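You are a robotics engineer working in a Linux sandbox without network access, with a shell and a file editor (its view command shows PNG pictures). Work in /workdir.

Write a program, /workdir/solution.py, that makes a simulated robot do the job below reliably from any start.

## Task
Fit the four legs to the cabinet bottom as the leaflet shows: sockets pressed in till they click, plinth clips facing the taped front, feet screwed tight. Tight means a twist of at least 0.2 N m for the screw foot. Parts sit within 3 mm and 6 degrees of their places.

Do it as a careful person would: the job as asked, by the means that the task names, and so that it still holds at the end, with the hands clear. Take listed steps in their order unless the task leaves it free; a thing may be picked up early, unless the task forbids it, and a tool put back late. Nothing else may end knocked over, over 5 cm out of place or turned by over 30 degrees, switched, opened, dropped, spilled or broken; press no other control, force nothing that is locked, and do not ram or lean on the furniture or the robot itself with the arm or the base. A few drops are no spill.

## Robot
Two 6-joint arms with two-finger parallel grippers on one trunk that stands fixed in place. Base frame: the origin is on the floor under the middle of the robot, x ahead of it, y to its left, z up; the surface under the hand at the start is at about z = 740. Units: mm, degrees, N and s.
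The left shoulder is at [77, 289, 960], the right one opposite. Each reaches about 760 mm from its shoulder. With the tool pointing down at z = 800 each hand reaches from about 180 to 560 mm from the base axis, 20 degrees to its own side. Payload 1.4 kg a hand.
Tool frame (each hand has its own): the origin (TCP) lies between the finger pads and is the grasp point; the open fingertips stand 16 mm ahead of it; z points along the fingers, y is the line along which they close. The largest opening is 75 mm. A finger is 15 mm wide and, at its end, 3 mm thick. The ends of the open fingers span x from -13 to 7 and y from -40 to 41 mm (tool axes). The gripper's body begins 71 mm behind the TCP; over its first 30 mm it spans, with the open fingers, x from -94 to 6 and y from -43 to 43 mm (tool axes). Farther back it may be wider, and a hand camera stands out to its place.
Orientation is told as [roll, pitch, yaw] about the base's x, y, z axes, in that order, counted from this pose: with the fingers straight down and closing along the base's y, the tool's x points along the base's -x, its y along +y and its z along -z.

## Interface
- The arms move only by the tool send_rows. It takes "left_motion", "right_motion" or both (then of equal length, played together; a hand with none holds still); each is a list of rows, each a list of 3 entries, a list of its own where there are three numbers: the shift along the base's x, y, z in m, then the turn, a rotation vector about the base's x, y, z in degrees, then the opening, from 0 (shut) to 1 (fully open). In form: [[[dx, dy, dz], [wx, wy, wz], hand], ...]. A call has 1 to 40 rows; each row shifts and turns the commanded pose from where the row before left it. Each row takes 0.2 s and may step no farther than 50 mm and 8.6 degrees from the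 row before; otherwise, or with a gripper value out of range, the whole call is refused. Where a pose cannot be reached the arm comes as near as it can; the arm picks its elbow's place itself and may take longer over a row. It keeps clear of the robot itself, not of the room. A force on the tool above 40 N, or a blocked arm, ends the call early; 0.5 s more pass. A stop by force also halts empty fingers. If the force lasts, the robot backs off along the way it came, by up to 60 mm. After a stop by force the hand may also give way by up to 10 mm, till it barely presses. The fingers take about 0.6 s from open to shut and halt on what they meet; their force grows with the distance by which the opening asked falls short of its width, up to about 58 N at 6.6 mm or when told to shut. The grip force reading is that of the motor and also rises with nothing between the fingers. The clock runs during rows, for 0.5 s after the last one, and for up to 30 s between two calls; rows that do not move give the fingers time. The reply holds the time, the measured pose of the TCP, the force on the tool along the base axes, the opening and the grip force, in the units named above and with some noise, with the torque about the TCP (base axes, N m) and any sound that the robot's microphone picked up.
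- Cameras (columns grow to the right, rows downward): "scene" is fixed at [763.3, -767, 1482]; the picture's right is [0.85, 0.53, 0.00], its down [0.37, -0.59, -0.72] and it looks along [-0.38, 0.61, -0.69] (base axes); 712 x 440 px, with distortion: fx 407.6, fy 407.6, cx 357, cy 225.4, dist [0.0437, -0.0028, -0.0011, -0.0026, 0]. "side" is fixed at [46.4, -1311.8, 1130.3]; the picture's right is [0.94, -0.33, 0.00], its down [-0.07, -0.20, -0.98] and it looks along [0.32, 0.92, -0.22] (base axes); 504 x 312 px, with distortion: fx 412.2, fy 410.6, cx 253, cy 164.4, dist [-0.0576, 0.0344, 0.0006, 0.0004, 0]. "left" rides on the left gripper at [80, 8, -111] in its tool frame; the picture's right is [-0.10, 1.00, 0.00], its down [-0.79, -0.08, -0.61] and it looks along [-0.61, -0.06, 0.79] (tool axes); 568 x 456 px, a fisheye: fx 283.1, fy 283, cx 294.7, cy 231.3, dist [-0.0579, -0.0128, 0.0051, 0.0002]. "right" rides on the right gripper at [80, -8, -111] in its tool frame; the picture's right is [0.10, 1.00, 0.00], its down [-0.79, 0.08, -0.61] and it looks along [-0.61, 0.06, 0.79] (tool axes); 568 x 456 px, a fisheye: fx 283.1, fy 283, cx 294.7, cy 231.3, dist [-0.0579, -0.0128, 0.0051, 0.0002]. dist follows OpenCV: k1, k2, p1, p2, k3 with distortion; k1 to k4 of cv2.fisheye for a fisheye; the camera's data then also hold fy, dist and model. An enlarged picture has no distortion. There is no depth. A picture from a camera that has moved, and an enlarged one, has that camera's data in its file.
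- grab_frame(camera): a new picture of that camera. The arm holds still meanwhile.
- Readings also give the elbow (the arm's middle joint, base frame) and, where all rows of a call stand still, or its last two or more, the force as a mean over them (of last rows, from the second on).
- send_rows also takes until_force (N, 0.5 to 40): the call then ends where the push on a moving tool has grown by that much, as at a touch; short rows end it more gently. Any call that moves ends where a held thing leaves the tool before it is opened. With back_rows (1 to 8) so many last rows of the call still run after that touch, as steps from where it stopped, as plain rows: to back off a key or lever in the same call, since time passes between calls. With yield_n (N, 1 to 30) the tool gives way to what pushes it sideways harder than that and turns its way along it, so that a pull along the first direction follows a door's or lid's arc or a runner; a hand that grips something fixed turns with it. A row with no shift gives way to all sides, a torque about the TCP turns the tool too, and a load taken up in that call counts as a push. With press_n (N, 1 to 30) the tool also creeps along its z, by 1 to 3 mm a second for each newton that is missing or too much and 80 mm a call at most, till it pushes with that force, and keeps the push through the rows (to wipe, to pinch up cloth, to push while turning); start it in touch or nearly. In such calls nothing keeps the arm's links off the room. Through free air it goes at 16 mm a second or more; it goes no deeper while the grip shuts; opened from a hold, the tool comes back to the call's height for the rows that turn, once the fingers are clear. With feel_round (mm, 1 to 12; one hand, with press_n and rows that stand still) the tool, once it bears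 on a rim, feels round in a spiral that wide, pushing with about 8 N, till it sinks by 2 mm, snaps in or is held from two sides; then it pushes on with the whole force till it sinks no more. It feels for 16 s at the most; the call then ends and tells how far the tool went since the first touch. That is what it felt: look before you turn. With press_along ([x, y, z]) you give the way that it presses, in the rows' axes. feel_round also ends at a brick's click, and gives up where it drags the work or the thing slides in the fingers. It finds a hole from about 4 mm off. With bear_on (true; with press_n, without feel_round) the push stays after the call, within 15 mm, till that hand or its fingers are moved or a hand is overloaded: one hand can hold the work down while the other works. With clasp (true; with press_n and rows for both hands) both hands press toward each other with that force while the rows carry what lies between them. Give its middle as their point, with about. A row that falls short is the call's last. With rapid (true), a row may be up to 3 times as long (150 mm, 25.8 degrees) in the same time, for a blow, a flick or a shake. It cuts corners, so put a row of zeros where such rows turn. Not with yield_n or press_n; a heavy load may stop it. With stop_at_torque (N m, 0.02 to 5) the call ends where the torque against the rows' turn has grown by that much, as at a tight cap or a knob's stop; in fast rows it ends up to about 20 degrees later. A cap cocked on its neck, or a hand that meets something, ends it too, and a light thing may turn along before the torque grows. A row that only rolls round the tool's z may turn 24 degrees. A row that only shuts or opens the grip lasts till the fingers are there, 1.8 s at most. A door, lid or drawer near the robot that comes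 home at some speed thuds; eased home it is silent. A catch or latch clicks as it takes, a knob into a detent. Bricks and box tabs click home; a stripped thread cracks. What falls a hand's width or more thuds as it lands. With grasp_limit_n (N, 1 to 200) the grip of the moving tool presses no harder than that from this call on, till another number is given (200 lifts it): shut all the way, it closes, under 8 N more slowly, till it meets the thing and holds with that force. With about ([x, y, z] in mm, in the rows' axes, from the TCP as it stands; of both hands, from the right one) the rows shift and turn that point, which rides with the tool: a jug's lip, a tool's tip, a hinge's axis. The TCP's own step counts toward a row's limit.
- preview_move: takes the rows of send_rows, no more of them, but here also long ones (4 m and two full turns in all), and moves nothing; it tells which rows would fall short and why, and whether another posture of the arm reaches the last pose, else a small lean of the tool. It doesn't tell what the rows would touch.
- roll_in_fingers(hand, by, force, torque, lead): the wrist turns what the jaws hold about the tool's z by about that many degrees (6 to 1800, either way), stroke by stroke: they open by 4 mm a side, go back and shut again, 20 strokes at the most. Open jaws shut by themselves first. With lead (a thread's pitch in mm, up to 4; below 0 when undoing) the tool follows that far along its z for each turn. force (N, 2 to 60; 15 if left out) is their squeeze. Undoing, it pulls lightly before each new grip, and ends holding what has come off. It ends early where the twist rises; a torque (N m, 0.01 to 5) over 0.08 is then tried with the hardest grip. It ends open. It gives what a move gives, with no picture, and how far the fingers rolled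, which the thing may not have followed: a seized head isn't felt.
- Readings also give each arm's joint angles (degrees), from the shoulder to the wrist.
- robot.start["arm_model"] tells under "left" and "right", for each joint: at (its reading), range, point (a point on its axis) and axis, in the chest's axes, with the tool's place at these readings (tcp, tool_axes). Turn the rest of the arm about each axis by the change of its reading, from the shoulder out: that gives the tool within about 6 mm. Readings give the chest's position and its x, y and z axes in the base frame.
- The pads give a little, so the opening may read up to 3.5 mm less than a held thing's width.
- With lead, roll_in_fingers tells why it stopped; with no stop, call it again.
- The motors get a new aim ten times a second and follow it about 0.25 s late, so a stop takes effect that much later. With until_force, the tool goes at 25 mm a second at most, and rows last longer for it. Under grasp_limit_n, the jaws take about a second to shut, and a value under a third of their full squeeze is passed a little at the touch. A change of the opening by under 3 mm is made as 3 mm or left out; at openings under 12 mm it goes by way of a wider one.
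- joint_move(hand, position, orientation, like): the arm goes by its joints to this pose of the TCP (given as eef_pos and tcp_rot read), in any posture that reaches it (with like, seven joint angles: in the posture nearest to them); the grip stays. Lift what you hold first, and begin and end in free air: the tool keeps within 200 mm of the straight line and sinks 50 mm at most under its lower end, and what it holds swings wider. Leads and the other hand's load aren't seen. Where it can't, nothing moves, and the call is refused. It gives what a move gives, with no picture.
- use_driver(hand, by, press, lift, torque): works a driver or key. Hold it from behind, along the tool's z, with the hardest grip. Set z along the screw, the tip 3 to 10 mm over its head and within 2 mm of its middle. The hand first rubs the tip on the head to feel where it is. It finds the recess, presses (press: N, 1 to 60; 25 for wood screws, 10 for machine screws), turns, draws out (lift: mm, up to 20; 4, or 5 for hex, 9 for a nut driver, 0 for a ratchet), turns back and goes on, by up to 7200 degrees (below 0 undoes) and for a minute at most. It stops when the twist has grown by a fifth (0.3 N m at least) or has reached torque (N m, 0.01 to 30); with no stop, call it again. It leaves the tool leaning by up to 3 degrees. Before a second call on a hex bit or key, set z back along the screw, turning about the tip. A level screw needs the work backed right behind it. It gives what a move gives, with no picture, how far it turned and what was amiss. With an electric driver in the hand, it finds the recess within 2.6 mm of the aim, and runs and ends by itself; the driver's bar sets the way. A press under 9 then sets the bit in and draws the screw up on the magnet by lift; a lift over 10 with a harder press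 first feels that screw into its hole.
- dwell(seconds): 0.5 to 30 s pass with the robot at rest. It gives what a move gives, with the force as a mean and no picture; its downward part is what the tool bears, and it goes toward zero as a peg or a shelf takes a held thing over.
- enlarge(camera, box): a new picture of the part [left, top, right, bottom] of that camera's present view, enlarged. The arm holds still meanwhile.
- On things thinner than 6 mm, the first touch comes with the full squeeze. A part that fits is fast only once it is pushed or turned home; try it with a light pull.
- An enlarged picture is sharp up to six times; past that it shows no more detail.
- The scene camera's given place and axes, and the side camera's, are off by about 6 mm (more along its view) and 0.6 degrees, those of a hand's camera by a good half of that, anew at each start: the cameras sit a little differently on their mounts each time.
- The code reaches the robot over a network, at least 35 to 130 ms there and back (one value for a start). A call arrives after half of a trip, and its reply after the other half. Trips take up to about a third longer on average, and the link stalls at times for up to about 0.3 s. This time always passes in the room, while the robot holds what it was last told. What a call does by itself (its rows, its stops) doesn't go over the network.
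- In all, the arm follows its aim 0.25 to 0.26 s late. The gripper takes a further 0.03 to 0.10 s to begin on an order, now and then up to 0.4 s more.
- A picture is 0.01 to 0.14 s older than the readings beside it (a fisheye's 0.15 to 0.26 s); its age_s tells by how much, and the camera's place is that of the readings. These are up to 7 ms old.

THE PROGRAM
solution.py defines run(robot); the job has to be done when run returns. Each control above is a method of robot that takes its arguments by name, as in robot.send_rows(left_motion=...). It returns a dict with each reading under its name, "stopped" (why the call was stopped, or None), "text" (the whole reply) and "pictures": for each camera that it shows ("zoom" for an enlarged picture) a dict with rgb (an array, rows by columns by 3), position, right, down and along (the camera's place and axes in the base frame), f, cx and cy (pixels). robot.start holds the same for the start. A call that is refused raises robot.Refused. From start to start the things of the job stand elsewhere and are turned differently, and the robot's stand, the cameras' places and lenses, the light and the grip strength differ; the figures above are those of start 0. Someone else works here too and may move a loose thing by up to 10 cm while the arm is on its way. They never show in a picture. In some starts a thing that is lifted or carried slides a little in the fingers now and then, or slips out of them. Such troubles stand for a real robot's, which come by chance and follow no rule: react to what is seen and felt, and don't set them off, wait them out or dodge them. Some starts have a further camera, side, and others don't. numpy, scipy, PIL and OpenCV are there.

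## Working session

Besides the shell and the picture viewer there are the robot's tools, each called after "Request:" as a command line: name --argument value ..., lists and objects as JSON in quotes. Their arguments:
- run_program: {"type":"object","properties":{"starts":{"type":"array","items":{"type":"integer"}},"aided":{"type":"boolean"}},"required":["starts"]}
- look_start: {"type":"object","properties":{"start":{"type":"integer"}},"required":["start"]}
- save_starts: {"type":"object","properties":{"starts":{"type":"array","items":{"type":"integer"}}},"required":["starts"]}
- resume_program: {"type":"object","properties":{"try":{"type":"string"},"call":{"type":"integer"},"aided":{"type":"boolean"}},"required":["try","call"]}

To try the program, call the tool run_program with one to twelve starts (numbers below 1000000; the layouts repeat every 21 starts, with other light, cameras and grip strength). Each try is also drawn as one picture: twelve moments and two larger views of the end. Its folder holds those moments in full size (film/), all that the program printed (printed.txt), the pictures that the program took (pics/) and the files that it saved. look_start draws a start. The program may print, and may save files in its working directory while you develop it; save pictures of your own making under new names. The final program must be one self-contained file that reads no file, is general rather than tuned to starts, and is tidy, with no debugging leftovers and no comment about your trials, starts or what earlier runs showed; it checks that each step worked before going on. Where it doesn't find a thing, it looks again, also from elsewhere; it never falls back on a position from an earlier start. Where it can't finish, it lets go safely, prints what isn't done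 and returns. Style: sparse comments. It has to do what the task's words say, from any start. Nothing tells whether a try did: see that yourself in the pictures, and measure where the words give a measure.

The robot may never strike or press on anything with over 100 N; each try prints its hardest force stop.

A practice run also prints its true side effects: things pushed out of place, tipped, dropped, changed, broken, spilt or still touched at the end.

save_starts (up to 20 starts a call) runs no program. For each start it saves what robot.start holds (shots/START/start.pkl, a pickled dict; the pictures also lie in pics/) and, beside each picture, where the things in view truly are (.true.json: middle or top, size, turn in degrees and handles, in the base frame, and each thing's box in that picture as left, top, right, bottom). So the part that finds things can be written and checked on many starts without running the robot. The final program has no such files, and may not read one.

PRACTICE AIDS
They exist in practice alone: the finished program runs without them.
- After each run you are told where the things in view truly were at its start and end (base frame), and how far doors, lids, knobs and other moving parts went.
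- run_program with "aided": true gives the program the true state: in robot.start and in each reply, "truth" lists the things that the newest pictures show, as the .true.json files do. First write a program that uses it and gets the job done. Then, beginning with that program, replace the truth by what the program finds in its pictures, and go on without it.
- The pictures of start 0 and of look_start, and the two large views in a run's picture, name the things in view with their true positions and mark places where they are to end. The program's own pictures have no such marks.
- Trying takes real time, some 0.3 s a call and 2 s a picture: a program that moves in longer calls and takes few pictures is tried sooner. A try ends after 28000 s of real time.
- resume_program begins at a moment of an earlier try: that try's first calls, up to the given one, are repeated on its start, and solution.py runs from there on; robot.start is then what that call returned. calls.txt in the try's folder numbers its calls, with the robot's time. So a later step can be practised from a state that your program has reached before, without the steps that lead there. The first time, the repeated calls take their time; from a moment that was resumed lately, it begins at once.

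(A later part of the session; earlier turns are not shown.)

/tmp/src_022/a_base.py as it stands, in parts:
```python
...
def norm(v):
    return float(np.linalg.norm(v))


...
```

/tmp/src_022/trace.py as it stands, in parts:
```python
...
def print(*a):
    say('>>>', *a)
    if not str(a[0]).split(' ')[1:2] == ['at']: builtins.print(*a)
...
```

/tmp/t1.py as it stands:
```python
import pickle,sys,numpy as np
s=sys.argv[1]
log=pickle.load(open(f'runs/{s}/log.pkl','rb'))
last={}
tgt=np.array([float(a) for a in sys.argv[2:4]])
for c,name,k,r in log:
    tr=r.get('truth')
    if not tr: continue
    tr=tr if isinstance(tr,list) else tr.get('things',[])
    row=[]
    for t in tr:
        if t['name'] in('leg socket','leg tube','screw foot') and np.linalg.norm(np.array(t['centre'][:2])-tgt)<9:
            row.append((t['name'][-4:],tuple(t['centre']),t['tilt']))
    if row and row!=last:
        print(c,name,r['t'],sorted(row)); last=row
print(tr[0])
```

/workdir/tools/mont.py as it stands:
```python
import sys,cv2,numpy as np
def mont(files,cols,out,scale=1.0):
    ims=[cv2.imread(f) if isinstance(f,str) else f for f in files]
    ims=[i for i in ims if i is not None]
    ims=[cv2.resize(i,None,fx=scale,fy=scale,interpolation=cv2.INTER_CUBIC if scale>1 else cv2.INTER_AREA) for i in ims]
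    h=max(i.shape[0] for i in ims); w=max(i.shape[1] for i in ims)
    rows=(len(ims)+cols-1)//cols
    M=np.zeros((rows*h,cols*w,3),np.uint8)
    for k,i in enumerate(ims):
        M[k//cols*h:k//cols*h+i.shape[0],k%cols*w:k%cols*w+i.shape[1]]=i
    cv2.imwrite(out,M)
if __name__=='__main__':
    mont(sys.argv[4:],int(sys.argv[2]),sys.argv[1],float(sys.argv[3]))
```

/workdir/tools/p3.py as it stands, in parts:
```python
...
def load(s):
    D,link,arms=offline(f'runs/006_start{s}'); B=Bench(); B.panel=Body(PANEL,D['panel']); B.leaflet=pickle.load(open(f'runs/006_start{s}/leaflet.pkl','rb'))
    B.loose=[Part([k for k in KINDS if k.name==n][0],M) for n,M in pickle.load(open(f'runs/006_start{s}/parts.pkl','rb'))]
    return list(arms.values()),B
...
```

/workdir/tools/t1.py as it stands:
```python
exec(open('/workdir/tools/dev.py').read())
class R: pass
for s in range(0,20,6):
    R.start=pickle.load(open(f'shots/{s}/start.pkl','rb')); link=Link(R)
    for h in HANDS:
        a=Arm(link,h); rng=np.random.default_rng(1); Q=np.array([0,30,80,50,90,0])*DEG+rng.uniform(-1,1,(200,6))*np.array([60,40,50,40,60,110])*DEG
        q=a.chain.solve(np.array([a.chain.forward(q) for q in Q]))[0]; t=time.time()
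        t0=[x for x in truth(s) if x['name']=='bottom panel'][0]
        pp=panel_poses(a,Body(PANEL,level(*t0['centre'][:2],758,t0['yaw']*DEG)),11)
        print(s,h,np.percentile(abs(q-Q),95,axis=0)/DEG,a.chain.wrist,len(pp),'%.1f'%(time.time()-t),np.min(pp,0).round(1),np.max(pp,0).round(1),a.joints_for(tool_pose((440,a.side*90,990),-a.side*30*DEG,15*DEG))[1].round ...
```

```bash
cd /workdir && sed -i "s/r\['t'\]/r.get('t')/" /tmp/t1.py; python3 /tmp/t1.py 018_start24 351 79 | cut -c1-180 | tail -16; python3 /tmp/t1.py 018_start34 658 117 | cut -c1-180 | tail -16;  python3 /tmp/t1.py 022_start30 638 120 | cut -c1-180 | tail -16; python3 /tmp/t1.py 022_start33 573 60 | cut -c1-180 | tail -16
```

```text
519 send_rows 1375.0 [('cket', (351.0, 79.0, 767.0), 0), ('foot', (352.0, 80.0, 864.0), 1), ('tube', (351.0, 79.0, 810.0), 1)]
520 send_rows 1382.6 [('cket', (351.0, 78.0, 767.0), 0), ('foot', (351.0, 79.0, 864.0), 0), ('tube', (351.0, 79.0, 810.0), 0)]
521 send_rows 1394.1 [('cket', (351.0, 78.0, 767.0), 0), ('foot', (351.0, 79.0, 863.0), 0), ('tube', (351.0, 79.0, 810.0), 0)]
522 send_rows 1395.2 [('cket', (351.0, 78.0, 767.0), 0), ('foot', (351.0, 79.0, 862.0), 0), ('tube', (351.0, 79.0, 810.0), 0)]
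524 send_rows 1397.6 [('cket', (351.0, 78.0, 767.0), 0), ('foot', (351.0, 79.0, 862.0), 1), ('tube', (351.0, 79.0, 810.0), 1)]
525 send_rows 1398.8 [('cket', (351.0, 79.0, 767.0), 0), ('foot', (351.0, 80.0, 862.0), 1), ('tube', (351.0, 79.0, 810.0), 1)]
526 send_rows 1400.0 [('cket', (351.0, 79.0, 767.0), 1), ('foot', (351.0, 80.0, 862.0), 1), ('tube', (351.0, 79.0, 810.0), 1)]
528 send_rows 1402.3 [('cket', (351.0, 79.0, 767.0), 1), ('foot', (351.0, 81.0, 862.0), 1), ('tube', (351.0, 80.0, 810.0), 1)]
530 send_rows 1404.7 [('cket', (351.0, 79.0, 767.0), 1), ('foot', (351.0, 81.0, 863.0), 1), ('tube', (351.0, 80.0, 810.0), 1)]
531 send_rows 1405.9 [('cket', (351.0, 79.0, 767.0), 1), ('foot', (351.0, 81.0, 863.0), 2), ('tube', (351.0, 80.0, 810.0), 1)]
532 send_rows 1407.0 [('cket', (351.0, 79.0, 767.0), 1), ('foot', (351.0, 81.0, 863.0), 2), ('tube', (351.0, 80.0, 810.0), 2)]
533 send_rows 1408.2 [('cket', (351.0, 79.0, 767.0), 2), ('foot', (351.0, 82.0, 863.0), 2), ('tube', (351.0, 80.0, 810.0), 2)]
534 send_rows 1409.4 [('cket', (351.0, 79.0, 767.0), 2), ('foot', (351.0, 82.0, 863.0), 2), ('tube', (351.0, 80.0, 811.0), 2)]
535 send_rows 1410.6 [('cket', (351.0, 79.0, 768.0), 2), ('foot', (351.0, 82.0, 863.0), 2), ('tube', (351.0, 81.0, 811.0), 2)]
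536 send_rows 1411.8 [('cket', (351.0, 79.0, 768.0), 2), ('foot', (351.0, 83.0, 863.0), 2), ('tube', (351.0, 81.0, 811.0), 2)]
{'name': 'bottom panel', 'centre': [468.0, 3.0, 749.0], 'size': [264.0, 300.0, 18.0], 'yaw': -81.0, 'tilt': 0, 'foot_top_z': [740.0, 758.0]}
356 send_rows 764.6 [('cket', (657.0, 120.0, 768.0), 2), ('foot', (657.0, 124.0, 863.0), 2), ('tube', (657.0, 122.0, 811.0), 2)]
358 send_rows 769.0 [('cket', (657.0, 120.0, 768.0), 2), ('foot', (657.0, 123.0, 863.0), 2), ('tube', (657.0, 122.0, 811.0), 2)]
365 send_rows 777.4 [('cket', (657.0, 120.0, 768.0), 2), ('foot', (657.0, 123.0, 863.0), 1), ('tube', (657.0, 121.0, 811.0), 1)]
366 send_rows 780.1 [('cket', (657.0, 120.0, 768.0), 2), ('foot', (656.0, 124.0, 863.0), 2), ('tube', (657.0, 122.0, 811.0), 2)]
367 send_rows 781.3 [('cket', (657.0, 120.0, 768.0), 2), ('foot', (657.0, 123.0, 863.0), 2), ('tube', (657.0, 122.0, 811.0), 2)]
370 send_rows 784.9 [('cket', (657.0, 120.0, 768.0), 2), ('foot', (658.0, 124.0, 863.0), 2), ('tube', (657.0, 122.0, 811.0), 2)]
371 send_rows 788.1 [('cket', (657.0, 120.0, 768.0), 2), ('foot', (657.0, 123.0, 863.0), 2), ('tube', (657.0, 122.0, 811.0), 2)]
405 send_rows 879.8 [('cket', (657.0, 120.0, 768.0), 2), ('foot', (657.0, 123.0, 863.0), 2), ('tube', (657.0, 121.0, 811.0), 2)]
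409 send_rows 898.6 [('cket', (657.0, 120.0, 768.0), 1), ('foot', (657.0, 123.0, 863.0), 1), ('tube', (657.0, 121.0, 811.0), 1)]
418 send_rows 941.4 [('cket', (657.0, 120.0, 768.0), 1), ('foot', (657.0, 122.0, 863.0), 1), ('tube', (657.0, 121.0, 811.0), 1)]
476 send_rows 1136.6 [('cket', (657.0, 120.0, 768.0), 1), ('foot', (657.0, 121.0, 863.0), 1), ('tube', (657.0, 121.0, 811.0), 1)]
508 send_rows 1213.0 [('cket', (657.0, 120.0, 768.0), 1), ('foot', (658.0, 121.0, 863.0), 1), ('tube', (657.0, 120.0, 811.0), 1)]
509 send_rows 1214.7 [('cket', (657.0, 120.0, 768.0), 1), ('foot', (658.0, 121.0, 863.0), 1), ('tube', (658.0, 120.0, 811.0), 1)]
510 send_rows 1216.0 [('cket', (657.0, 120.0, 768.0), 1), ('foot', (657.0, 121.0, 863.0), 1), ('tube', (657.0, 121.0, 811.0), 1)]
545 send_rows 1289.3 [('cket', (657.0, 120.0, 768.0), 1), ('foot', (657.0, 121.0, 863.0), 1), ('tube', (657.0, 120.0, 811.0), 1)]
{'name': 'bottom panel', 'centre': [534.0, 56.0, 749.0], 'size': [264.0, 300.0, 18.0], 'yaw': -104.0, 'tilt': 0, 'foot_top_z': [740.0, 758.0]}
337 send_rows 739.1 [('cket', (637.0, 120.0, 767.0), 0), ('foot', (635.0, 119.0, 862.0), 1), ('tube', (636.0, 119.0, 810.0), 1)]
338 send_rows 740.3 [('cket', (637.0, 120.0, 767.0), 0), ('foot', (634.0, 119.0, 862.0), 2), ('tube', (636.0, 119.0, 810.0), 2)]
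339 send_rows 742.9 [('cket', (637.0, 120.0, 767.0), 0), ('foot', (637.0, 120.0, 862.0), 0), ('tube', (637.0, 120.0, 810.0), 0)]
340 send_rows 747.8 [('cket', (637.0, 120.0, 767.0), 0), ('foot', (635.0, 122.0, 862.0), 2), ('tube', (636.0, 121.0, 810.0), 2)]
341 send_rows 749.7 [('cket', (637.0, 120.0, 767.0), 1), ('foot', (634.0, 123.0, 863.0), 3), ('tube', (636.0, 122.0, 811.0), 3)]
342 send_rows 750.9 [('cket', (637.0, 120.0, 767.0), 1), ('foot', (635.0, 124.0, 863.0), 2), ('tube', (636.0, 122.0, 811.0), 2)]
343 send_rows 752.1 [('cket', (637.0, 120.0, 768.0), 2), ('foot', (636.0, 124.0, 863.0), 2), ('tube', (636.0, 122.0, 811.0), 2)]
344 send_rows 753.3 [('cket', (637.0, 120.0, 768.0), 2), ('foot', (636.0, 124.0, 863.0), 2), ('tube', (637.0, 122.0, 811.0), 2)]
346 send_rows 757.9 [('cket', (637.0, 120.0, 768.0), 2), ('foot', (636.0, 123.0, 863.0), 2), ('tube', (636.0, 121.0, 811.0), 2)]
374 send_rows 820.8 [('cket', (637.0, 120.0, 768.0), 1), ('foot', (636.0, 123.0, 863.0), 2), ('tube', (636.0, 121.0, 811.0), 2)]
375 send_rows 826.8 [('cket', (637.0, 120.0, 768.0), 1), ('foot', (636.0, 123.0, 863.0), 1), ('tube', (636.0, 121.0, 811.0), 1)]
377 send_rows 838.5 [('cket', (637.0, 120.0, 768.0), 1), ('foot', (636.0, 122.0, 863.0), 1), ('tube', (636.0, 121.0, 811.0), 1)]
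431 send_rows 1015.5 [('cket', (637.0, 120.0, 768.0), 1), ('foot', (636.0, 121.0, 863.0), 1), ('tube', (636.0, 121.0, 811.0), 1)]
478 send_rows 1219.3 [('cket', (637.0, 120.0, 768.0), 1), ('foot', (636.0, 121.0, 863.0), 1), ('tube', (636.0, 120.0, 811.0), 1)]
480 send_rows 1234.0 [('cket', (637.0, 120.0, 768.0), 0), ('foot', (636.0, 121.0, 863.0), 0), ('tube', (636.0, 120.0, 811.0), 0)]
{'name': 'bottom panel', 'centre': [516.0, 52.0, 749.0], 'size': [264.0, 300.0, 18.0], 'yaw': 78.0, 'tilt': 0, 'foot_top_z': [740.0, 758.0]}
361 send_rows 840.7 [('cket', (573.0, 60.0, 767.0), 0), ('foot', (572.0, 59.0, 863.0), 1), ('tube', (573.0, 60.0, 810.0), 1)]
362 send_rows 847.4 [('cket', (573.0, 60.0, 767.0), 0), ('foot', (575.0, 60.0, 862.0), 1), ('tube', (574.0, 60.0, 810.0), 1)]
363 send_rows 852.4 [('cket', (573.0, 60.0, 767.0), 0), ('foot', (573.0, 62.0, 862.0), 1), ('tube', (573.0, 61.0, 810.0), 1)]
364 send_rows 855.0 [('cket', (573.0, 61.0, 767.0), 2), ('foot', (571.0, 65.0, 863.0), 3), ('tube', (572.0, 63.0, 811.0), 3)]
365 send_rows 856.1 [('cket', (573.0, 61.0, 767.0), 2), ('foot', (572.0, 64.0, 863.0), 2), ('tube', (572.0, 62.0, 811.0), 2)]
366 send_rows 857.3 [('cket', (573.0, 61.0, 767.0), 2), ('foot', (572.0, 64.0, 863.0), 2), ('tube', (573.0, 62.0, 811.0), 2)]
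367 send_rows 858.5 [('cket', (573.0, 61.0, 768.0), 2), ('foot', (572.0, 64.0, 863.0), 2), ('tube', (573.0, 62.0, 811.0), 2)]
368 send_rows 861.6 [('cket', (573.0, 61.0, 768.0), 2), ('foot', (572.0, 63.0, 863.0), 2), ('tube', (573.0, 62.0, 811.0), 2)]
394 send_rows 923.9 [('cket', (573.0, 61.0, 768.0), 1), ('foot', (572.0, 63.0, 863.0), 2), ('tube', (573.0, 62.0, 811.0), 2)]
396 send_rows 938.6 [('cket', (573.0, 61.0, 768.0), 1), ('foot', (572.0, 63.0, 863.0), 1), ('tube', (573.0, 62.0, 811.0), 1)]
407 send_rows 1029.1 [('cket', (573.0, 61.0, 768.0), 1), ('foot', (572.0, 62.0, 863.0), 1), ('tube', (573.0, 61.0, 811.0), 1)]
412 send_rows 1034.9 [('cket', (573.0, 61.0, 768.0), 1), ('foot', (573.0, 62.0, 863.0), 1), ('tube', (573.0, 61.0, 811.0), 1)]
413 send_rows 1036.0 [('cket', (573.0, 61.0, 768.0), 1), ('foot', (572.0, 62.0, 863.0), 1), ('tube', (573.0, 61.0, 811.0), 1)]
416 send_rows 1039.5 [('cket', (573.0, 61.0, 768.0), 1), ('foot', (573.0, 62.0, 863.0), 1), ('tube', (573.0, 61.0, 811.0), 1)]
449 send_rows 1165.2 [('cket', (573.0, 60.0, 768.0), 1), ('foot', (573.0, 62.0, 863.0), 1), ('tube', (573.0, 61.0, 811.0), 1)]
{'name': 'bottom panel', 'centre': [484.0, -46.0, 749.0], 'size': [264.0, 300.0, 18.0], 'yaw': -82.0, 'tilt': 0, 'foot_top_z': [740.0, 758.0]}
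```

```bash
cd /workdir && awk '$1>=183 && $1<=250' runs/022_start21/dev.txt | cut -c1-190
```

```text
 185  346  release (68.1 41.0 16.0 y-128.6 l89.5) F[ 0.5 -0.6  0.7] T0.01 w30.7
 186  348  choose (370.9 -11.9 774.0 y43.6 l90.0) l(409 37 779 h52 t-30 r-0 room50) w32 cpu 0.1
 189  358  loose [ 1.2  0.6 -1.5 -0.1 -0.7  0.4] 0.71 TRUE d[  6.6 -23.8   1.2] y-35.0 t90
 189  358  choose (372.1 -11.2 772.5 y43.4 l89.6) l(410 38 778 h52 t-30 r0 room51) w32 cpu 0.1
 191  362  reach True [-1.1  1.3 -1.5  0.2  0.   0.1]
 192  363  squeeze True F[ 0.7 -0.9  0.2] T0.02 w30.7
 193  365  dest (True, True, '(368.5 135.5 762.0 y-8.0 l0.0)', 'l(366 135 825 h1 t60 r0 room50)') cpu 0.0
 195  370  load True [ 4.5 -3.3  5.3  3.1 -3.7 -0.5] 0.44 TRUE d[ 21.4 -20.5   5.3] y-5.0 t26
 195  370 >>> tube at (92, -104): it lies differently in the fingers.
 195  370  dest (True, True, '(368.5 135.5 762.0 y-8.0 l0.0)', 'l(368 136 832 h3 t56 r2 room61)') cpu 0.0
 197  371  load True [  0.8  -0.9  -1.  -17.1   0.6 -13.1] 0.44 TRUE d[ 22.8 -19.    5.1] y-3.0 t24
 197  371 >>> tube at (92, -104): it lies differently in the fingers.
 197  371  dest (True, True, '(368.5 135.5 762.0 y-68.0 l0.0)', 'l(369 134 832 h-78 t56 r3 room61)') cpu 0.0
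 199  375  load True [ 0.2  0.1 -0.4 18.5 -1.6 12.8] 0.38 TRUE d[  8.  -45.6   4.6] y-84.0 t23
 199  375 >>> tube at (92, -104): it lies differently in the fingers.
 199  375  dest (True, True, '(368.5 135.5 762.0 y-8.0 l0.0)', 'l(371 136 832 h4 t56 r3 room65)') cpu 0.0
 201  380  load True [ 3.2 -0.9 -3.5 17.3  0.8 10.5] 0.41 TRUE d[ 26.8 -18.6   5.5] y-3.0 t23
 201  380 >>> tube at (92, -104): it lies differently in the fingers.
 201  380  dest (True, True, '(368.5 135.5 762.0 y-128.0 l0.0)', 'l(368 131 833 h-95 t58 r4 room43)') cpu 0.0
 203  384  load False [ 2.3 -0.7 -3.7 -1.5  2.  -1.6] 0.31 TRUE d[  1.1 -52.4   6.5] y-102.0 t25
 203  384  seat [ 0.3 -0.3  0.4  0.   0.  -0.1] 0.78 [ 0.6 -0.4  0.4 -0.  -0.6 -0.1]
 205  388  sink True [-0.2  0.1 27.  -0.1 -0.  -0. ] -> [-0.6  0.4 10.6  0.  -0.1 -0.3] calls 1 F[ 0.  -0.7  0. ] T-0.01 w30.4
 207  390  release (97.3 -106.4 -6.7 y59.8 l1.8) F[ 1.4 -0.5  6.1] T0.00 w30.4
 209  394  fitted False [0. 0. 0. 0. 0. 0.] 0.07 TRUE d[-20.5 -70.5 -22. ] y-173.0 t68
 211  398 panel [-0.2  0.6  0.   0.   0.  -0.1] 0.93
 214  407  fitted False [-0.  0.  0.  0.  0.  0.] 0.13 TRUE d[-20.4 -71.2 -22. ] y-173.0 t68
 216  411  fitted False [-0.  0.  0.  0.  0.  0.] 0.07 TRUE d[-20.4 -71.2 -22. ] y-173.0 t68
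 219  422  fitted False [-0.  0.  0.  0.  0.  0.] 0.10 TRUE d[-20.4 -71.2 -22. ] y-173.0 t68
 219  422 >>> tube at (92, -104): it is not on its leg.
 232  443 survey (0, 15) c(370 376 l1) c(379 281 l1) f(359 -426 l75) f(478 -305 l0) f(281 -289 l1) f(491 -485 l1) t(629 -255 l90)
 243  464 survey (1, 15) c(370 376 l1) c(379 281 l1) f(359 -426 l75) f(478 -305 l0) f(281 -289 l1) f(491 -485 l1) t(629 -255 l90)
```

```bash
cd /workdir && awk '$1>=73 && $1<=105' runs/022_start23/dev.txt | cut -c1-190; echo; awk '$1>=105 && $1<=135' runs/022_start37/dev.txt | cut -c1-190; echo;  awk '$1>=420 && $1<=440' runs/022_start37/dev.txt | cut -c1-190
```

```text
  73  146 panel [-0.7  0.3  0.   0.   0.   0.1] 0.99
  73  146 == socket (-92, -104) real 467
  73  146  choose (473.6 417.6 759.8 y85.6 l0.5) l(472 415 782 h56 t30 r0 room113) w38 cpu 0.1
  75  151  loose [ 0.5  0.6  1.8 -0.1  0.2  0.2] 0.88 TRUE d[19.9 -0.1 -0.2] y-97.0 t0
  75  151  choose (474.1 418.2 761.7 y85.8 l0.3) l(473 416 784 h56 t30 r0 room113) w38 cpu 0.0
  77  155  reach True [-0.5 -0.3 -0.2  0.   0.1 -0.4]
  78  157  squeeze True F[0.5 0.7 2.5] T0.05 w37.2
  79  159  dest (True, True, '(608.2 142.7 758.0 y-3.9 l0.0)', 'l(605 145 780 h-34 t30 r0 room28)') cpu 0.0
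  81  163  load False [ 0.2 -0.1  0.8  0.1  0.1 -0.3] 0.89 TRUE d[ 5.4 -4.2  1.1] y173.0 t1
  81  163  seat [ 1.9 -1.4 -1.7  0.   0.  -0.2] 0.95 [ 1.5 -1.  -1.5 -0.2 -0.1 -0.2]
  86  176  sink False [ 0.6  0.4 14.8 -0.1  0.1  0.1] -> [  8.7 -19.4   8.2  -0.7  -2.9  -2.3] calls 3 F[-5.1 -0.2  8.3] T-0.07 w37.2
  87  179 >>> socket at (-92, -104): it does not go in.
  87  179  dest (True, True, '(608.2 142.7 758.0 y-3.9 l0.0)', 'l(605 145 781 h-34 t30 r0 room29)') cpu 0.0
  89  180  load False [-0.   0.   0.  -0.1 -0.   0.1] 0.87 TRUE d[ 5.4 -4.8 -0.6] y173.0 t0
  89  180  seat [ 2.2 -1.4 -0.6  0.   0.  -0.3] 0.96 [ 1.8 -0.9 -0.6 -0.1 -0.1 -0.3]
  93  186  sink True [-0.  -0.3 15.3 -0.2 -0.3 -0.1] -> [-1.8  1.   2.8  0.6  0.6  0.3] calls 2 F[-9.1  2.4  9. ] T-0.05 w37.2
  94  189    ! None snap
  94  189  press True (-93.6 -103.5 -1.0 y-180.0 l0.7) F[ 0.2 -0.2  2.6] T-0.09 w37.2
  94  189  release (-93.6 -103.5 -1.0 y-180.0 l0.7) F[ 0.2 -0.2  2.6] T-0.09 w37.2
  96  192  fitted True [ 1.7 -0.2  1.   0.3 -0.1  0.1] 0.95 TRUE d[ 5.1 -5.5 -0.5] y173.0 t0
  96  192 == socket (-92, 104) real 600
  96  192  choose (565.2 315.9 759.3 y85.9 l0.5) l(564 314 781 h56 t45 r0 room77) w38 cpu 0.1
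  98  198  loose [-1.1 -0.5  2.2 -0.2 -0.3 -0. ] 0.83 TRUE d[14.9 -4.4 -0. ] y-97.0 t0
  98  198  choose (564.1 315.5 761.5 y85.9 l0.2) l(563 314 783 h56 t45 r0 room77) w38 cpu 0.0
 101  203  reach True [-1.6  0.2 -1.9 -0.1  0.2  0.1]
 102  205  squeeze True F[-1.9  0.9  0. ] T-0.06 w37.2
 103  207  dest (True, True, '(593.9 -64.8 758.0 y-3.9 l0.0)', 'l(592 -64 778 h-34 t45 r0 room26)') cpu 0.0
 105  211  load False [-0.1 -0.1  1.  -0.   0.2 -0.2] 0.74 TRUE d[-5.6 -3.6  0.8] y174.0 t1
 105  211  seat [ 0.1 -0.1 -0.3  0.   0.  -0. ] 0.95 [ 0.2 -0.1 -0.3  0.  -0.1 -0. ]

 107  218  reach True [-1.  -0.1 -1.  -0.2  0.5  0.4]
 108  220  squeeze True F[-2.6  0.4  0.7] T-0.02 w37.3
 109  221  dest (True, True, '(412.6 -133.3 758.0 y100.0 l0.0)', 'l(409 -134 779 h10 t25 r0 room31)') cpu 0.0
 111  226  load False [0.  0.  0.7 0.1 0.2 0.4] 0.93 TRUE d[-20.   25.2  -0.1] y-82.0 t0
 111  226  seat [-0.2  1.1  0.5  0.   0.   0. ] 0.94 [-0.2  1.1  0.6 -0.  -0.1  0. ]
 118  241  sink False [ 0.2  0.4 13.4  0.1 -0.2  0.2] -> [ 1.5 -9.2  6.9 -2.3  0.4 -0.5] calls 3 F[ 2.3 -2.9  7.5] T0.00 w37.3
 119  243 >>> socket at (92, -104): it does not go in.
 119  243  dest (True, True, '(412.6 -133.3 758.0 y100.0 l0.0)', 'l(409 -134 780 h10 t25 r-0 room31)') cpu 0.0
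 121  244  load False [-0.1 -0.1  0.1  0.1 -0.   0.1] 0.93 TRUE d[-20.5  25.4  -0.5] y-81.0 t0
 121  244  seat [ 0.3  1.5  0.9  0.   0.  -0. ] 0.93 [ 0.3  1.5  0.9 -0.   0.  -0. ]
 126  252  sink True [ 0.1 -0.7 15.3 -0.1 -0.5 -0.3] -> [-2.8  0.5  1.7 -0.   0.9 -0.1] calls 2 F[-4.8  6.3  8.7] T-0.07 w37.3
 127  255    ! None snap
 127  255  press True (90.9 -105.1 -0.6 y179.7 l0.8) F[-2.4  0.6  1.9] T-0.07 w37.3
 127  255  release (90.9 -105.1 -0.6 y179.7 l0.8) F[-2.4  0.6  1.9] T-0.07 w37.3
 129  258  fitted True [-0.4  1.4  1.7 -0.1  0.  -0. ] 0.94 TRUE d[-19.3  24.8  -1.2] y-82.0 t0
 129  258 == socket (-92, -104) real 823
 129  258  choose (592.0 335.4 758.9 y25.0 l0.3) l(589 336 782 h-5 t20 r0 room35) w38 cpu 0.0
 131  263  loose [-1.   0.6  2.6 -0.2  0.2 -0.1] 0.83 TRUE d[-5.1 19.   0.1] y23.0 t0
 131  263  choose (591.1 336.0 761.4 y25.0 l0.0) l(588 336 784 h-5 t20 r0 room35) w38 cpu 0.0
 134  268  reach True [-0.3  0.6 -1.3  0.1  0.2  0. ]
 135  270  squeeze True F[-2.3  0.5  1.3] T0.00 w37.1

 420 1080  tight True 0.0
 421 1080  fitted True [-1.4  2.3 -0.5  0.1  0.6  2.1] 0.84 TRUE d[-18.4  24.    0.5] y-144.0 t0
 421 1080 == foot (-92, -104) real 3469
 421 1080  choose (630.5 -408.6 747.2 y-8.6 l0.2) r(628 -408 786 h-9 t35 r-0 room65) w57 cpu 0.1
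 423 1084  loose [-2.4  1.4  2.4  0.  -0.   2.6] 0.80 TRUE d[-27.2  18.2  -0.6] y73.0 t0
 423 1084  choose (628.1 -407.3 749.6 y-6.0 l0.2) r(626 -407 789 h-6 t35 r-0 room68) w57 cpu 0.1
 426 1089  reach True [-1.  -0.6  1.7  0.2 -0.2 -0.1]
 427 1090  squeeze True F[-1.9  0.6  0.8] T0.00 w56.0
 428 1092  dest (True, True, '(380.8 47.9 840.0 y70.0 l0.0)', 'r(380 46 880 h70 t35 r0 room109)') cpu 0.0
 430 1096  load True [ 2.6  0.4  4.3 -0.4  0.1 -0.1] 0.84 TRUE d[-11.3  26.3  -1.1] y147.0 t1
 430 1096 >>> foot at (-92, -104): it lies differently in the fingers.
 430 1096  dest (True, True, '(380.8 47.9 840.0 y70.0 l0.0)', 'r(380 45 885 h70 t35 r-0 room108)') cpu 0.0
 432 1098  load False [-0.3  0.   0.6  0.1  0.1  0.3] 0.87 TRUE d[-11.9  25.9  -0.5] y146.0 t0
 432 1098  seat [-2.1  2.   1.1  0.   0.   0. ] 0.88 [-3.1  2.1  1.1  0.1  0.6 -0.2]
 435 1102  sink True [-0.4  0.2 21.7 -0.2 -0.1  0.1] -> [-0.2  0.2 15.2  0.2 -0.3  0.1] calls 1 F[0.3 0.2 4.9] T-0.02 w55.6
 436 1104  release (-94.9 -106.3 97.9 y110.3 l0.7) F[-0.8 -2.   3.4] T0.02 w55.6
 438 1107  fitted True [-1.2  2.1 16.2 -0.8  0.4  1.4] 0.76 TRUE d[-12.7  25.7  -0.2] y108.0 t0
 438 1107  stroke l(379 46 881 h45 t-0 r0 room48) span 190
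```

```bash
cd /workdir && awk '$1>=168 && $1<=185' runs/022_start21/dev.txt | cut -c1-190;  awk '$1>=250 && $1<=300' runs/022_start21/dev.txt | cut -c1-190; ls runs/022_start21/s01[789]* runs/022_start21/s020*; python3 tools/mont.py /tmp/m.png 3 0.7 runs/022_start21/s0183* runs/022_start21/s0189* runs/022_start21/s0195* runs/022_start21/s0197* runs/022_start21/s0203* runs/022_start21/s0211*
```

```text
 169  317  sink True [-0.1  0.2 27.   0.  -0.1  0.4] -> [-0.7 -1.1 10.2 -0.1 -0.1 -0.3] calls 1 F[-1.5  0.1  0.1] T0.02 w30.7
 171  320  release (-90.3 102.7 2.7 y-119.8 l0.2) F[1.3 0.6 9. ] T0.00 w30.7
 173  323  fitted True [-0.1  2.   1.4  0.  -0.2 -1.2] 0.86 TRUE d[ 14.7 -15.7  -1.4] y-64.0 t0
 173  323 == tube (92, -104) real 967
 173  323  choose (564.4 -320.5 756.1 y-12.9 l89.4) r(607 -324 760 h-4 t31 r-0 room36) w32 cpu 0.8
 175  328  loose [-0.1  1.2  0.6  0.2  0.1  0.2] 0.94 TRUE d[ 26.8 -11.2  -1.1] y-91.0 t90
 175  328  choose (564.3 -319.3 756.7 y-12.5 l89.6) r(607 -322 761 h-4 t30 r-0 room36) w32 cpu 0.7
 178  334  reach True [-1.   2.   0.9 -0.   0.1  0.4]
 179  335  squeeze True F[-0.4  0.   2.1] T0.02 w30.7
 180  336  dest (False, np.True_, '(370.9 -11.9 774.0 y43.6 l90.0)', 'r(397 21 779 h52 t30 r0 room132)') cpu 0.6
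 182  341  load False [-0.3  0.8  0.3  5.2 -0.  -2.4] 0.84 TRUE d[  7.9 -22.9  -0.5] y-37.0 t90
 185  346  release (68.1 41.0 16.0 y-128.6 l89.5) F[ 0.5 -0.6  0.7] T0.01 w30.7
 254  483 survey (-1, 15) c(370 376 l1) c(379 281 l1) f(359 -426 l75) f(478 -305 l0) f(281 -289 l1) f(491 -485 l1) t(629 -255 l90)
 268  510 survey (0, 50) c(370 376 l1) c(379 281 l1) f(359 -426 l75) f(478 -305 l0) f(281 -289 l1) f(491 -485 l1) t(629 -255 l90) t(343 91 l67)
 268  510  choose (337.4 46.6 769.5 y80.1 l67.3) l(344 101 795 h77 t-37 r-14 room30) w32 cpu 0.2
 271  520  loose [ 1.   0.7 -0.8 -0.2  0.6  0.3] 0.85 TRUE d[  3.9 -26.3   1. ] y-173.0 t68
 271  520  choose (338.5 47.3 768.7 y80.7 l67.6) l(345 102 794 h77 t-37 r-14 room31) w32 cpu 0.1
 274  525  reach True [-1.3  0.7  0.6  0.2 -0.1 -0.2]
 275  526  squeeze True F[ 1.1  0.3 -0.7] T0.02 w30.7
 276  528  dest (True, True, '(368.4 136.2 762.0 y-68.1 l0.0)', 'l(368 139 822 h-81 t30 r0 room101)') cpu 0.0
 278  534  load False [ 2.2 -1.   0.5 -0.2  1.7 -2.6] 0.79 TRUE d[  0.7 -23.8  -0.4] y57.0 t3
 278  534  seat [ 0.2 -1.9  0.4  0.   0.  -0.1] 0.88 [ 0.5 -2.   0.4 -0.1 -0.6 -0.1]
 280  538  sink True [-0.6  0.1 26.9  0.2 -0.2  0.1] -> [ 0.8  1.2 11.1  0.1  0.3 -0.1] calls 1 F[-1.1 -0.3  1. ] T-0.01 w30.7
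 282  540  release (91.8 -102.9 4.1 y119.9 l0.6) F[-1.2  0.6  7.7] T-0.05 w30.7
 284  543  fitted True [ 0.4 -1.3  1.3 -0.1  0.3  3.4] 0.81 TRUE d[  0.9 -22.9  -1.3] y55.0 t1
 284  543 == tube (92, 104) real 1539
 284  543  choose (582.3 -243.4 756.7 y-10.0 l89.8) r(623 -254 760 h-14 t35 r0 room39) w32 cpu 0.7
 287  553  loose [-0.3  0.7 -0.2 -0.6 -0.   0.1] 0.94 TRUE d[22.4 -9.8 -0.8] y79.0 t90
 287  553  choose (582.0 -242.7 756.5 y-10.5 l89.7) r(623 -253 760 h-14 t35 r-0 room39) w32 cpu 0.5
 289  558  reach True [-1.4 -0.1 -2.1  0.2  0.6  0.2]
 290  559  squeeze True F[0.5 0.6 0.7] T0.03 w30.7
 291  561  dest (False, np.True_, '(370.7 -11.2 774.0 y55.2 l90.0)', 'r(397 22 776 h52 t35 r-0 room121)') cpu 0.5
 293  565  load False [-0.8  0.8  0.5  0.8 -0.5 -0.1] 0.87 TRUE d[  8.  -23.   -0.2] y145.0 t90
 295  568  release (67.3 39.9 16.0 y-116.9 l89.5) F[-0.3 -0.1  1.8] T-0.02 w30.7
 296  571  choose (370.7 -11.2 774.0 y55.2 l90.0) l(409 37 779 h52 t-30 r0 room50) w32 cpu 0.1
 299  580  loose [ 2.2  1.3 -1.   0.1 -0.3  0.1] 0.75 TRUE d[  7.6 -22.9   0.7] y145.0 t90
 299  580  choose (372.8 -9.9 773.0 y55.2 l89.7) l(409 37 775 h52 t-30 r-0 room50) w32 cpu 0.1
runs/022_start21/s0173_fitted.jpg
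runs/022_start21/s0175_loose.jpg
runs/022_start21/s0182_load.jpg
runs/022_start21/s0189_loose.jpg
runs/022_start21/s0195_load.jpg
runs/022_start21/s0197_load.jpg
runs/022_start21/s0199_load.jpg
runs/022_start21/s0201_load.jpg
runs/022_start21/s0203_load.jpg
runs/022_start21/s0209_fitted.jpg[ WARN:0@0.012] global loadsave.cpp:275 findDecoder imread_('runs/022_start21/s0183*'): can't open/read file: check file path/integrity
```

View /tmp/m.png

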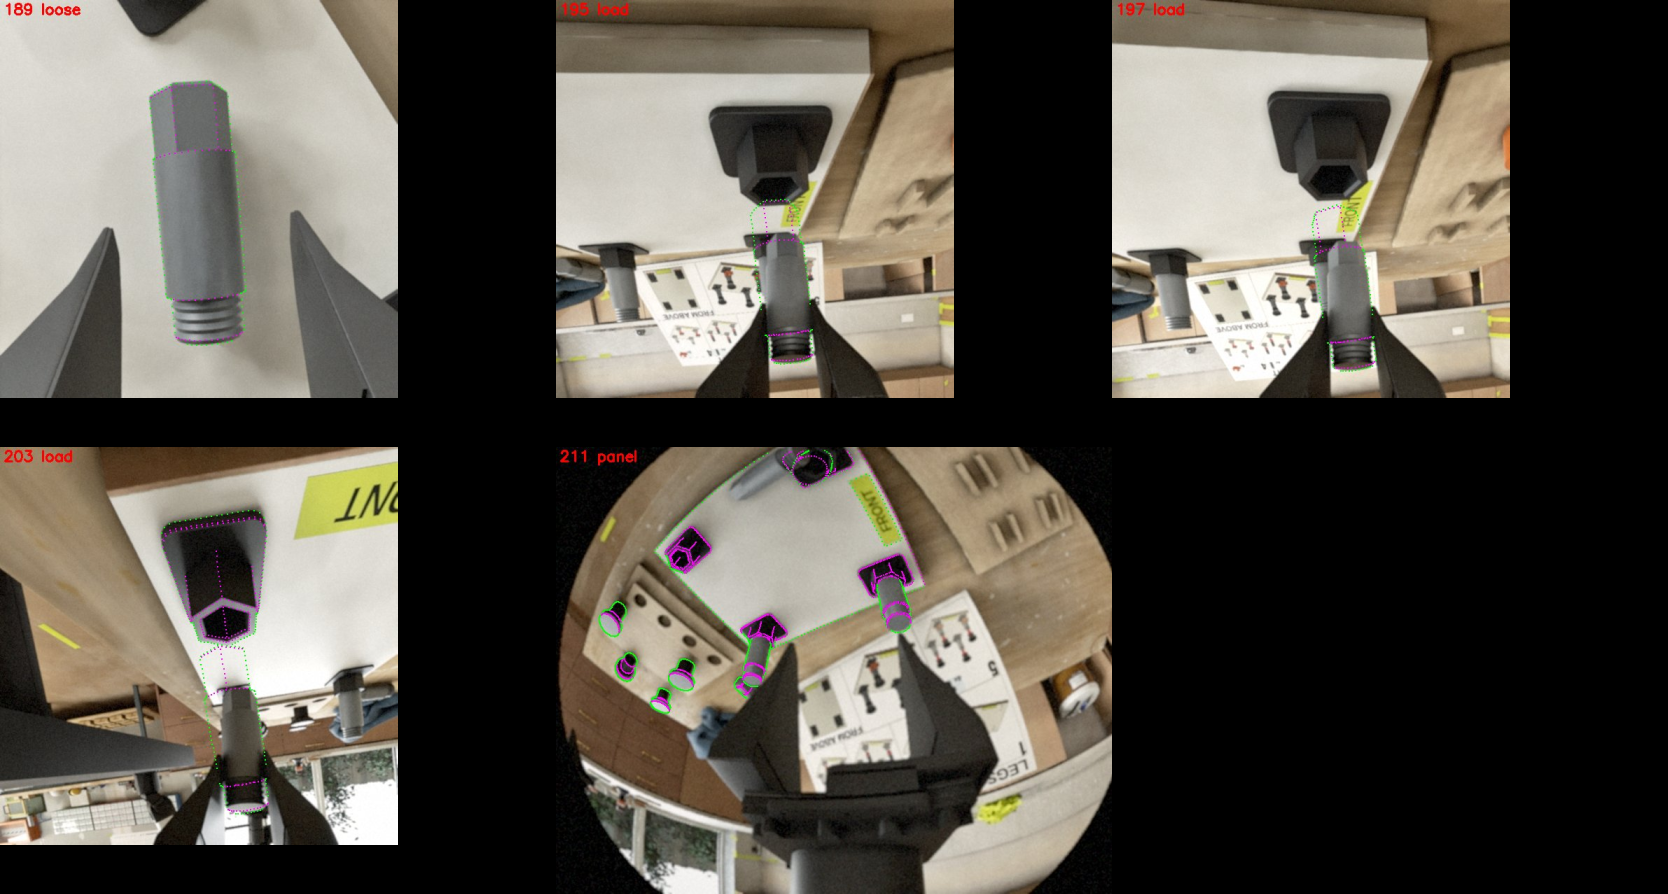

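```bash
cd /workdir && cat > /tmp/t4.py <<'E'
import pickle,sys,numpy as np
s,name,a,b=sys.argv[1],sys.argv[2],int(sys.argv[3]),int(sys.argv[4])
log=pickle.load(open(f'runs/{s}/log.pkl','rb'))
for c,nm,k,r in log:
    if not a<=c<=b or 'truth' not in r or 'left_eef_pos' not in r: continue
    h='left' if 'left_motion' in k else 'right' if 'right_motion' in k else k.get('camera')
    tr=r['truth']; p=np.array(r[h+'_eef_pos'])
    t=min([t for t in tr if name in t['name']],key=lambda t:np.linalg.norm(p-t['centre']))
    print(c,nm,len(k.get(h+'_motion',[])),r['t'],h[0],p,r[h+'_tcp_rot'],'|',t['centre'],t['yaw'],t['tilt'],'F',r[h+'_ft_force'],'w',r[h+'_gripper_width'],r.get('heard') or '', (r.get('stopped') or '')[:50])
E
python3 /tmp/t4.py 022_start21 tube 186 210; python3 /tmp/t4.py 022_start21 tube 297 308; awk '$1>=299 && $1<=312' runs/022_start21/dev.txt | cut -c1-190; grep -h 'load True' runs/0{18,22}_start*/dev.txt | cut -c1-120
```

```text
186 send_rows 11 348.5 r [408.    5.  838.1] [4.7, -32.6, 56.8] | [408.0, 3.0, 774.0] -35.0 90 F [-0.4, 0.1, -1.1] w 55.7  
187 send_rows 21 353.5 r [ 304.1 -502.1  983.9] [-0.6, -7.7, -27.9] | [651.0, -264.0, 756.0] 79.0 90 F [1.4, -0.8, -0.3] w 55.7  
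188 send_rows 20 358.1 l [412.1  14.5 820.5] [2.2, 29.5, 53.9] | [408.0, 3.0, 774.0] -35.0 90 F [0.0, 0.2, 0.3] w 55.7  
190 send_rows 3 359.7 l [413.8  13.  821.2] [1.6, 29.4, 53.5] | [408.0, 3.0, 774.0] -35.0 90 F [2.6, 0.0, 0.1] w 55.7  
191 send_rows 7 361.7 l [413.6  17.3 774.5] [1.6, 29.1, 54.1] | [408.0, 3.0, 774.0] -35.0 90 F [8.9, -3.1, -1.8] w 55.7  
192 send_rows 2 363.4 l [414.3  18.4 773.9] [1.6, 29.4, 54.4] | [407.0, 4.0, 774.0] -36.0 90 F [0.7, -0.9, 0.2] w 30.7  
193 send_rows 5 365.0 l [415.   17.8 806. ] [1.2, 28.7, 53.5] | [408.0, 5.0, 805.0] -32.0 90 F [1.5, 0.2, -0.9] w 30.7  
194 send_rows 21 369.8 l [368.  115.2 864.7] [7.8, -57.7, -2.9] | [387.0, 114.0, 850.0] -5.0 26 F [1.6, -1.1, -1.1] w 30.4  
196 send_rows 3 371.2 l [373.  115.8 874.7] [9.5, -55.6, -1.5] | [390.0, 115.0, 859.0] -3.0 24 F [0.2, 0.7, -1.2] w 30.4  
198 send_rows 16 375.3 l [372.3 111.8 869.5] [5.5, -52.6, -79.8] | [374.0, 92.0, 858.0] -84.0 23 F [-1.7, -0.4, -0.3] w 30.4  
200 send_rows 16 379.5 l [375.1 115.8 875.3] [12.2, -54.2, -3.0] | [393.0, 117.0, 859.0] -3.0 23 F [-0.7, 1.3, -1.6] w 30.4  
202 send_rows 19 384.2 l [370.1 106.7 871.1] [6.2, -54.8, -98.3] | [367.0, 86.0, 860.0] -102.0 25 F [-0.6, -0.1, 0.6] w 30.4  
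204 send_rows 4 385.8 l [372.  104.4 855.3] [8.5, -57.0, -102.6] | [368.0, 84.0, 845.0] -106.0 27 F [0.8, 0.5, 1.0] w 30.4  
205 send_rows 7 387.7 l [370.8 104.  838.8] [8.4, -56.9, -102.9] | [368.0, 84.0, 828.0] -106.0 27 F [0.0, -0.7, 0.0] w 30.4  
206 send_rows 4 389.1 l [372.1 103.  825.5] [8.7, -56.8, -103.1] | [370.0, 84.0, 815.0] -106.0 27 F [-3.7, 1.1, 2.1] w 30.4  
207 send_rows 4 390.5 l [366.6 104.6 817. ] [6.0, -55.7, -100.9] | [364.0, 83.0, 807.0] -105.0 26 F [1.4, -0.5, 6.1] w 30.4  
208 send_rows 12 393.6 l [368.2 105.2 868.2] [6.3, -56.1, -101.4] | [348.0, 65.0, 788.0] -173.0 68 F [-0.4, -1.2, -1.1] w 56.6  
210 send_rows 19 398.4 l [449.9  93.4 986. ] [2.2, -11.8, -29.4] | [553.0, 96.0, 810.0] -4.0 0 F [-0.6, -0.4, 1.2] w 56.6  
297 send_rows 21 575.8 r [ 302.5 -501.6  983.5] [-0.9, -7.3, -28.0] | [536.0, -110.0, 810.0] -64.0 0 F [0.7, -0.5, -0.2] w 55.7  
298 send_rows 20 580.4 l [414.   16.7 819.9] [2.0, 29.3, 53.7] | [410.0, 5.0, 774.0] 145.0 90 F [1.9, -0.5, 0.1] w 55.7  
300 send_rows 3 582.0 l [413.9  13.7 819.1] [1.5, 29.6, 53.4] | [410.0, 5.0, 774.0] 145.0 90 F [-2.1, 0.6, 0.3] w 55.7  
301 send_rows 7 583.9 l [410.3  14.  772.9] [1.9, 29.1, 53.1] | [410.0, 5.0, 774.0] 145.0 90 F [-1.0, 1.4, 1.5] w 55.7  
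302 send_rows 2 585.1 l [410.1  13.3 773. ] [1.9, 29.4, 53.2] | [408.0, 6.0, 774.0] 146.0 90 F [-1.5, 0.6, 1.0] w 30.7  
303 send_rows 5 586.6 l [413.1  12.8 803.2] [1.8, 29.3, 53.5] | [410.0, 5.0, 803.0] 146.0 90 F [6.7, -3.3, -3.4] w 30.7  
304 send_rows 26 592.5 l [355.  -88.4 854.5] [2.0, -56.7, -69.9] | [351.0, -89.0, 849.0] -7.0 2 F [0.1, -0.6, 0.4] w 30.7  
306 send_rows 4 594.1 l [357.4 -95.1 845.2] [3.7, -58.3, -69.5] | [353.0, -95.0, 840.0] -5.0 0 F [-0.3, 0.0, 0.5] w 30.7  
307 send_rows 3 595.3 l [357.5 -95.1 843.2] [3.8, -58.3, -69.5] | [353.0, -95.0, 838.0] -5.0 0 F [0.2, 0.2, 0.9] w 30.7  
308 send_rows 7 597.3 l [357.2 -94.9 835.2] [4.1, -59.0, -69.5] | [353.0, -95.0, 831.0] -5.0 1 F [-1.8, 4.1, 8.6] w 30.7  
 299  580  loose [ 2.2  1.3 -1.   0.1 -0.3  0.1] 0.75 TRUE d[  7.6 -22.9   0.7] y145.0 t90
 299  580  choose (372.8 -9.9 773.0 y55.2 l89.7) l(409 37 775 h52 t-30 r-0 room50) w32 cpu 0.1
 301  584  reach True [-2.8  0.3 -0.3  0.4  0.2 -0.4]
 302  585  squeeze True F[-1.5  0.6  1. ] T-0.02 w30.7
 303  587  dest (True, True, '(339.1 -69.8 762.0 y-68.1 l0.0)', 'l(339 -69 819 h-71 t60 r0 room95)') cpu 0.0
 305  592  load False [ 0.2 -0.4  0.4  2.   0.2  0.9] 0.70 TRUE d[ 12.8 -25.3  -0.1] y-7.0 t2
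 305  592  seat [ 1.1 -0.6  0.7  0.   0.   0. ] 0.73 [ 1.  -0.8  0.7 -0.3  0.2  0. ]
 309  599  sink True [ 0.6 -0.4 27.1 -0.1 -0.1 -0.2] -> [-2.1  2.6 11.4  0.2  0.   0.4] calls 2 F[ 1.9 -2.4  2. ] T-0.04 w30.7
 311  601  release (92.9 102.4 2.2 y120.1 l0.6) F[-0.3  0.4  6.7] T0.02 w30.7
 304  597  load True [ -2.8   0.6   0.5   0.1 -10.6   0.6] 0.81 TRUE d[  5.1 -10.6  -3.3] y-13.0 t1
 225  444  load True [-3.7  0.1  3.7  0.7 -5.9  0.1] 0.66 TRUE d[ 3.4 22.2 -0.6] y-141.0 t4
 140  282  load True [ 1.6  0.6 -1.8  6.9  2.4  8. ] 0.76 TRUE d[ 28.7 -16.1  -0.9] y-63.0 t3
 184  370  load True [  0.1   0.4   0.2  -4.3   0.  -16. ] 0.77 TRUE d[ 29.5 -15.6  -1. ] y-33.0 t1
 186  371  load True [ 2.4  0.8 -0.7 22.6  2.6 22.6] 0.75 TRUE d[ 4.4  9.3 -0.5] y-15.0 t3
  82  166  load True [ 5.9 -0.3  8.5  0.4 -2.8  0.2] 0.89 TRUE d[-12.6  -4.6  -0.6] y-178.0 t2
 195  370  load True [ 4.5 -3.3  5.3  3.1 -3.7 -0.5] 0.44 TRUE d[ 21.4 -20.5   5.3] y-5.0 t26
 197  371  load True [  0.8  -0.9  -1.  -17.1   0.6 -13.1] 0.44 TRUE d[ 22.8 -19.    5.1] y-3.0 t24
 199  375  load True [ 0.2  0.1 -0.4 18.5 -1.6 12.8] 0.38 TRUE d[  8.  -45.6   4.6] y-84.0 t23
 201  380  load True [ 3.2 -0.9 -3.5 17.3  0.8 10.5] 0.41 TRUE d[ 26.8 -18.6   5.5] y-3.0 t23
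 430 1096  load True [ 2.6  0.4  4.3 -0.4  0.1 -0.1] 0.84 TRUE d[-11.3  26.3  -1.1] y147.0 t1
```

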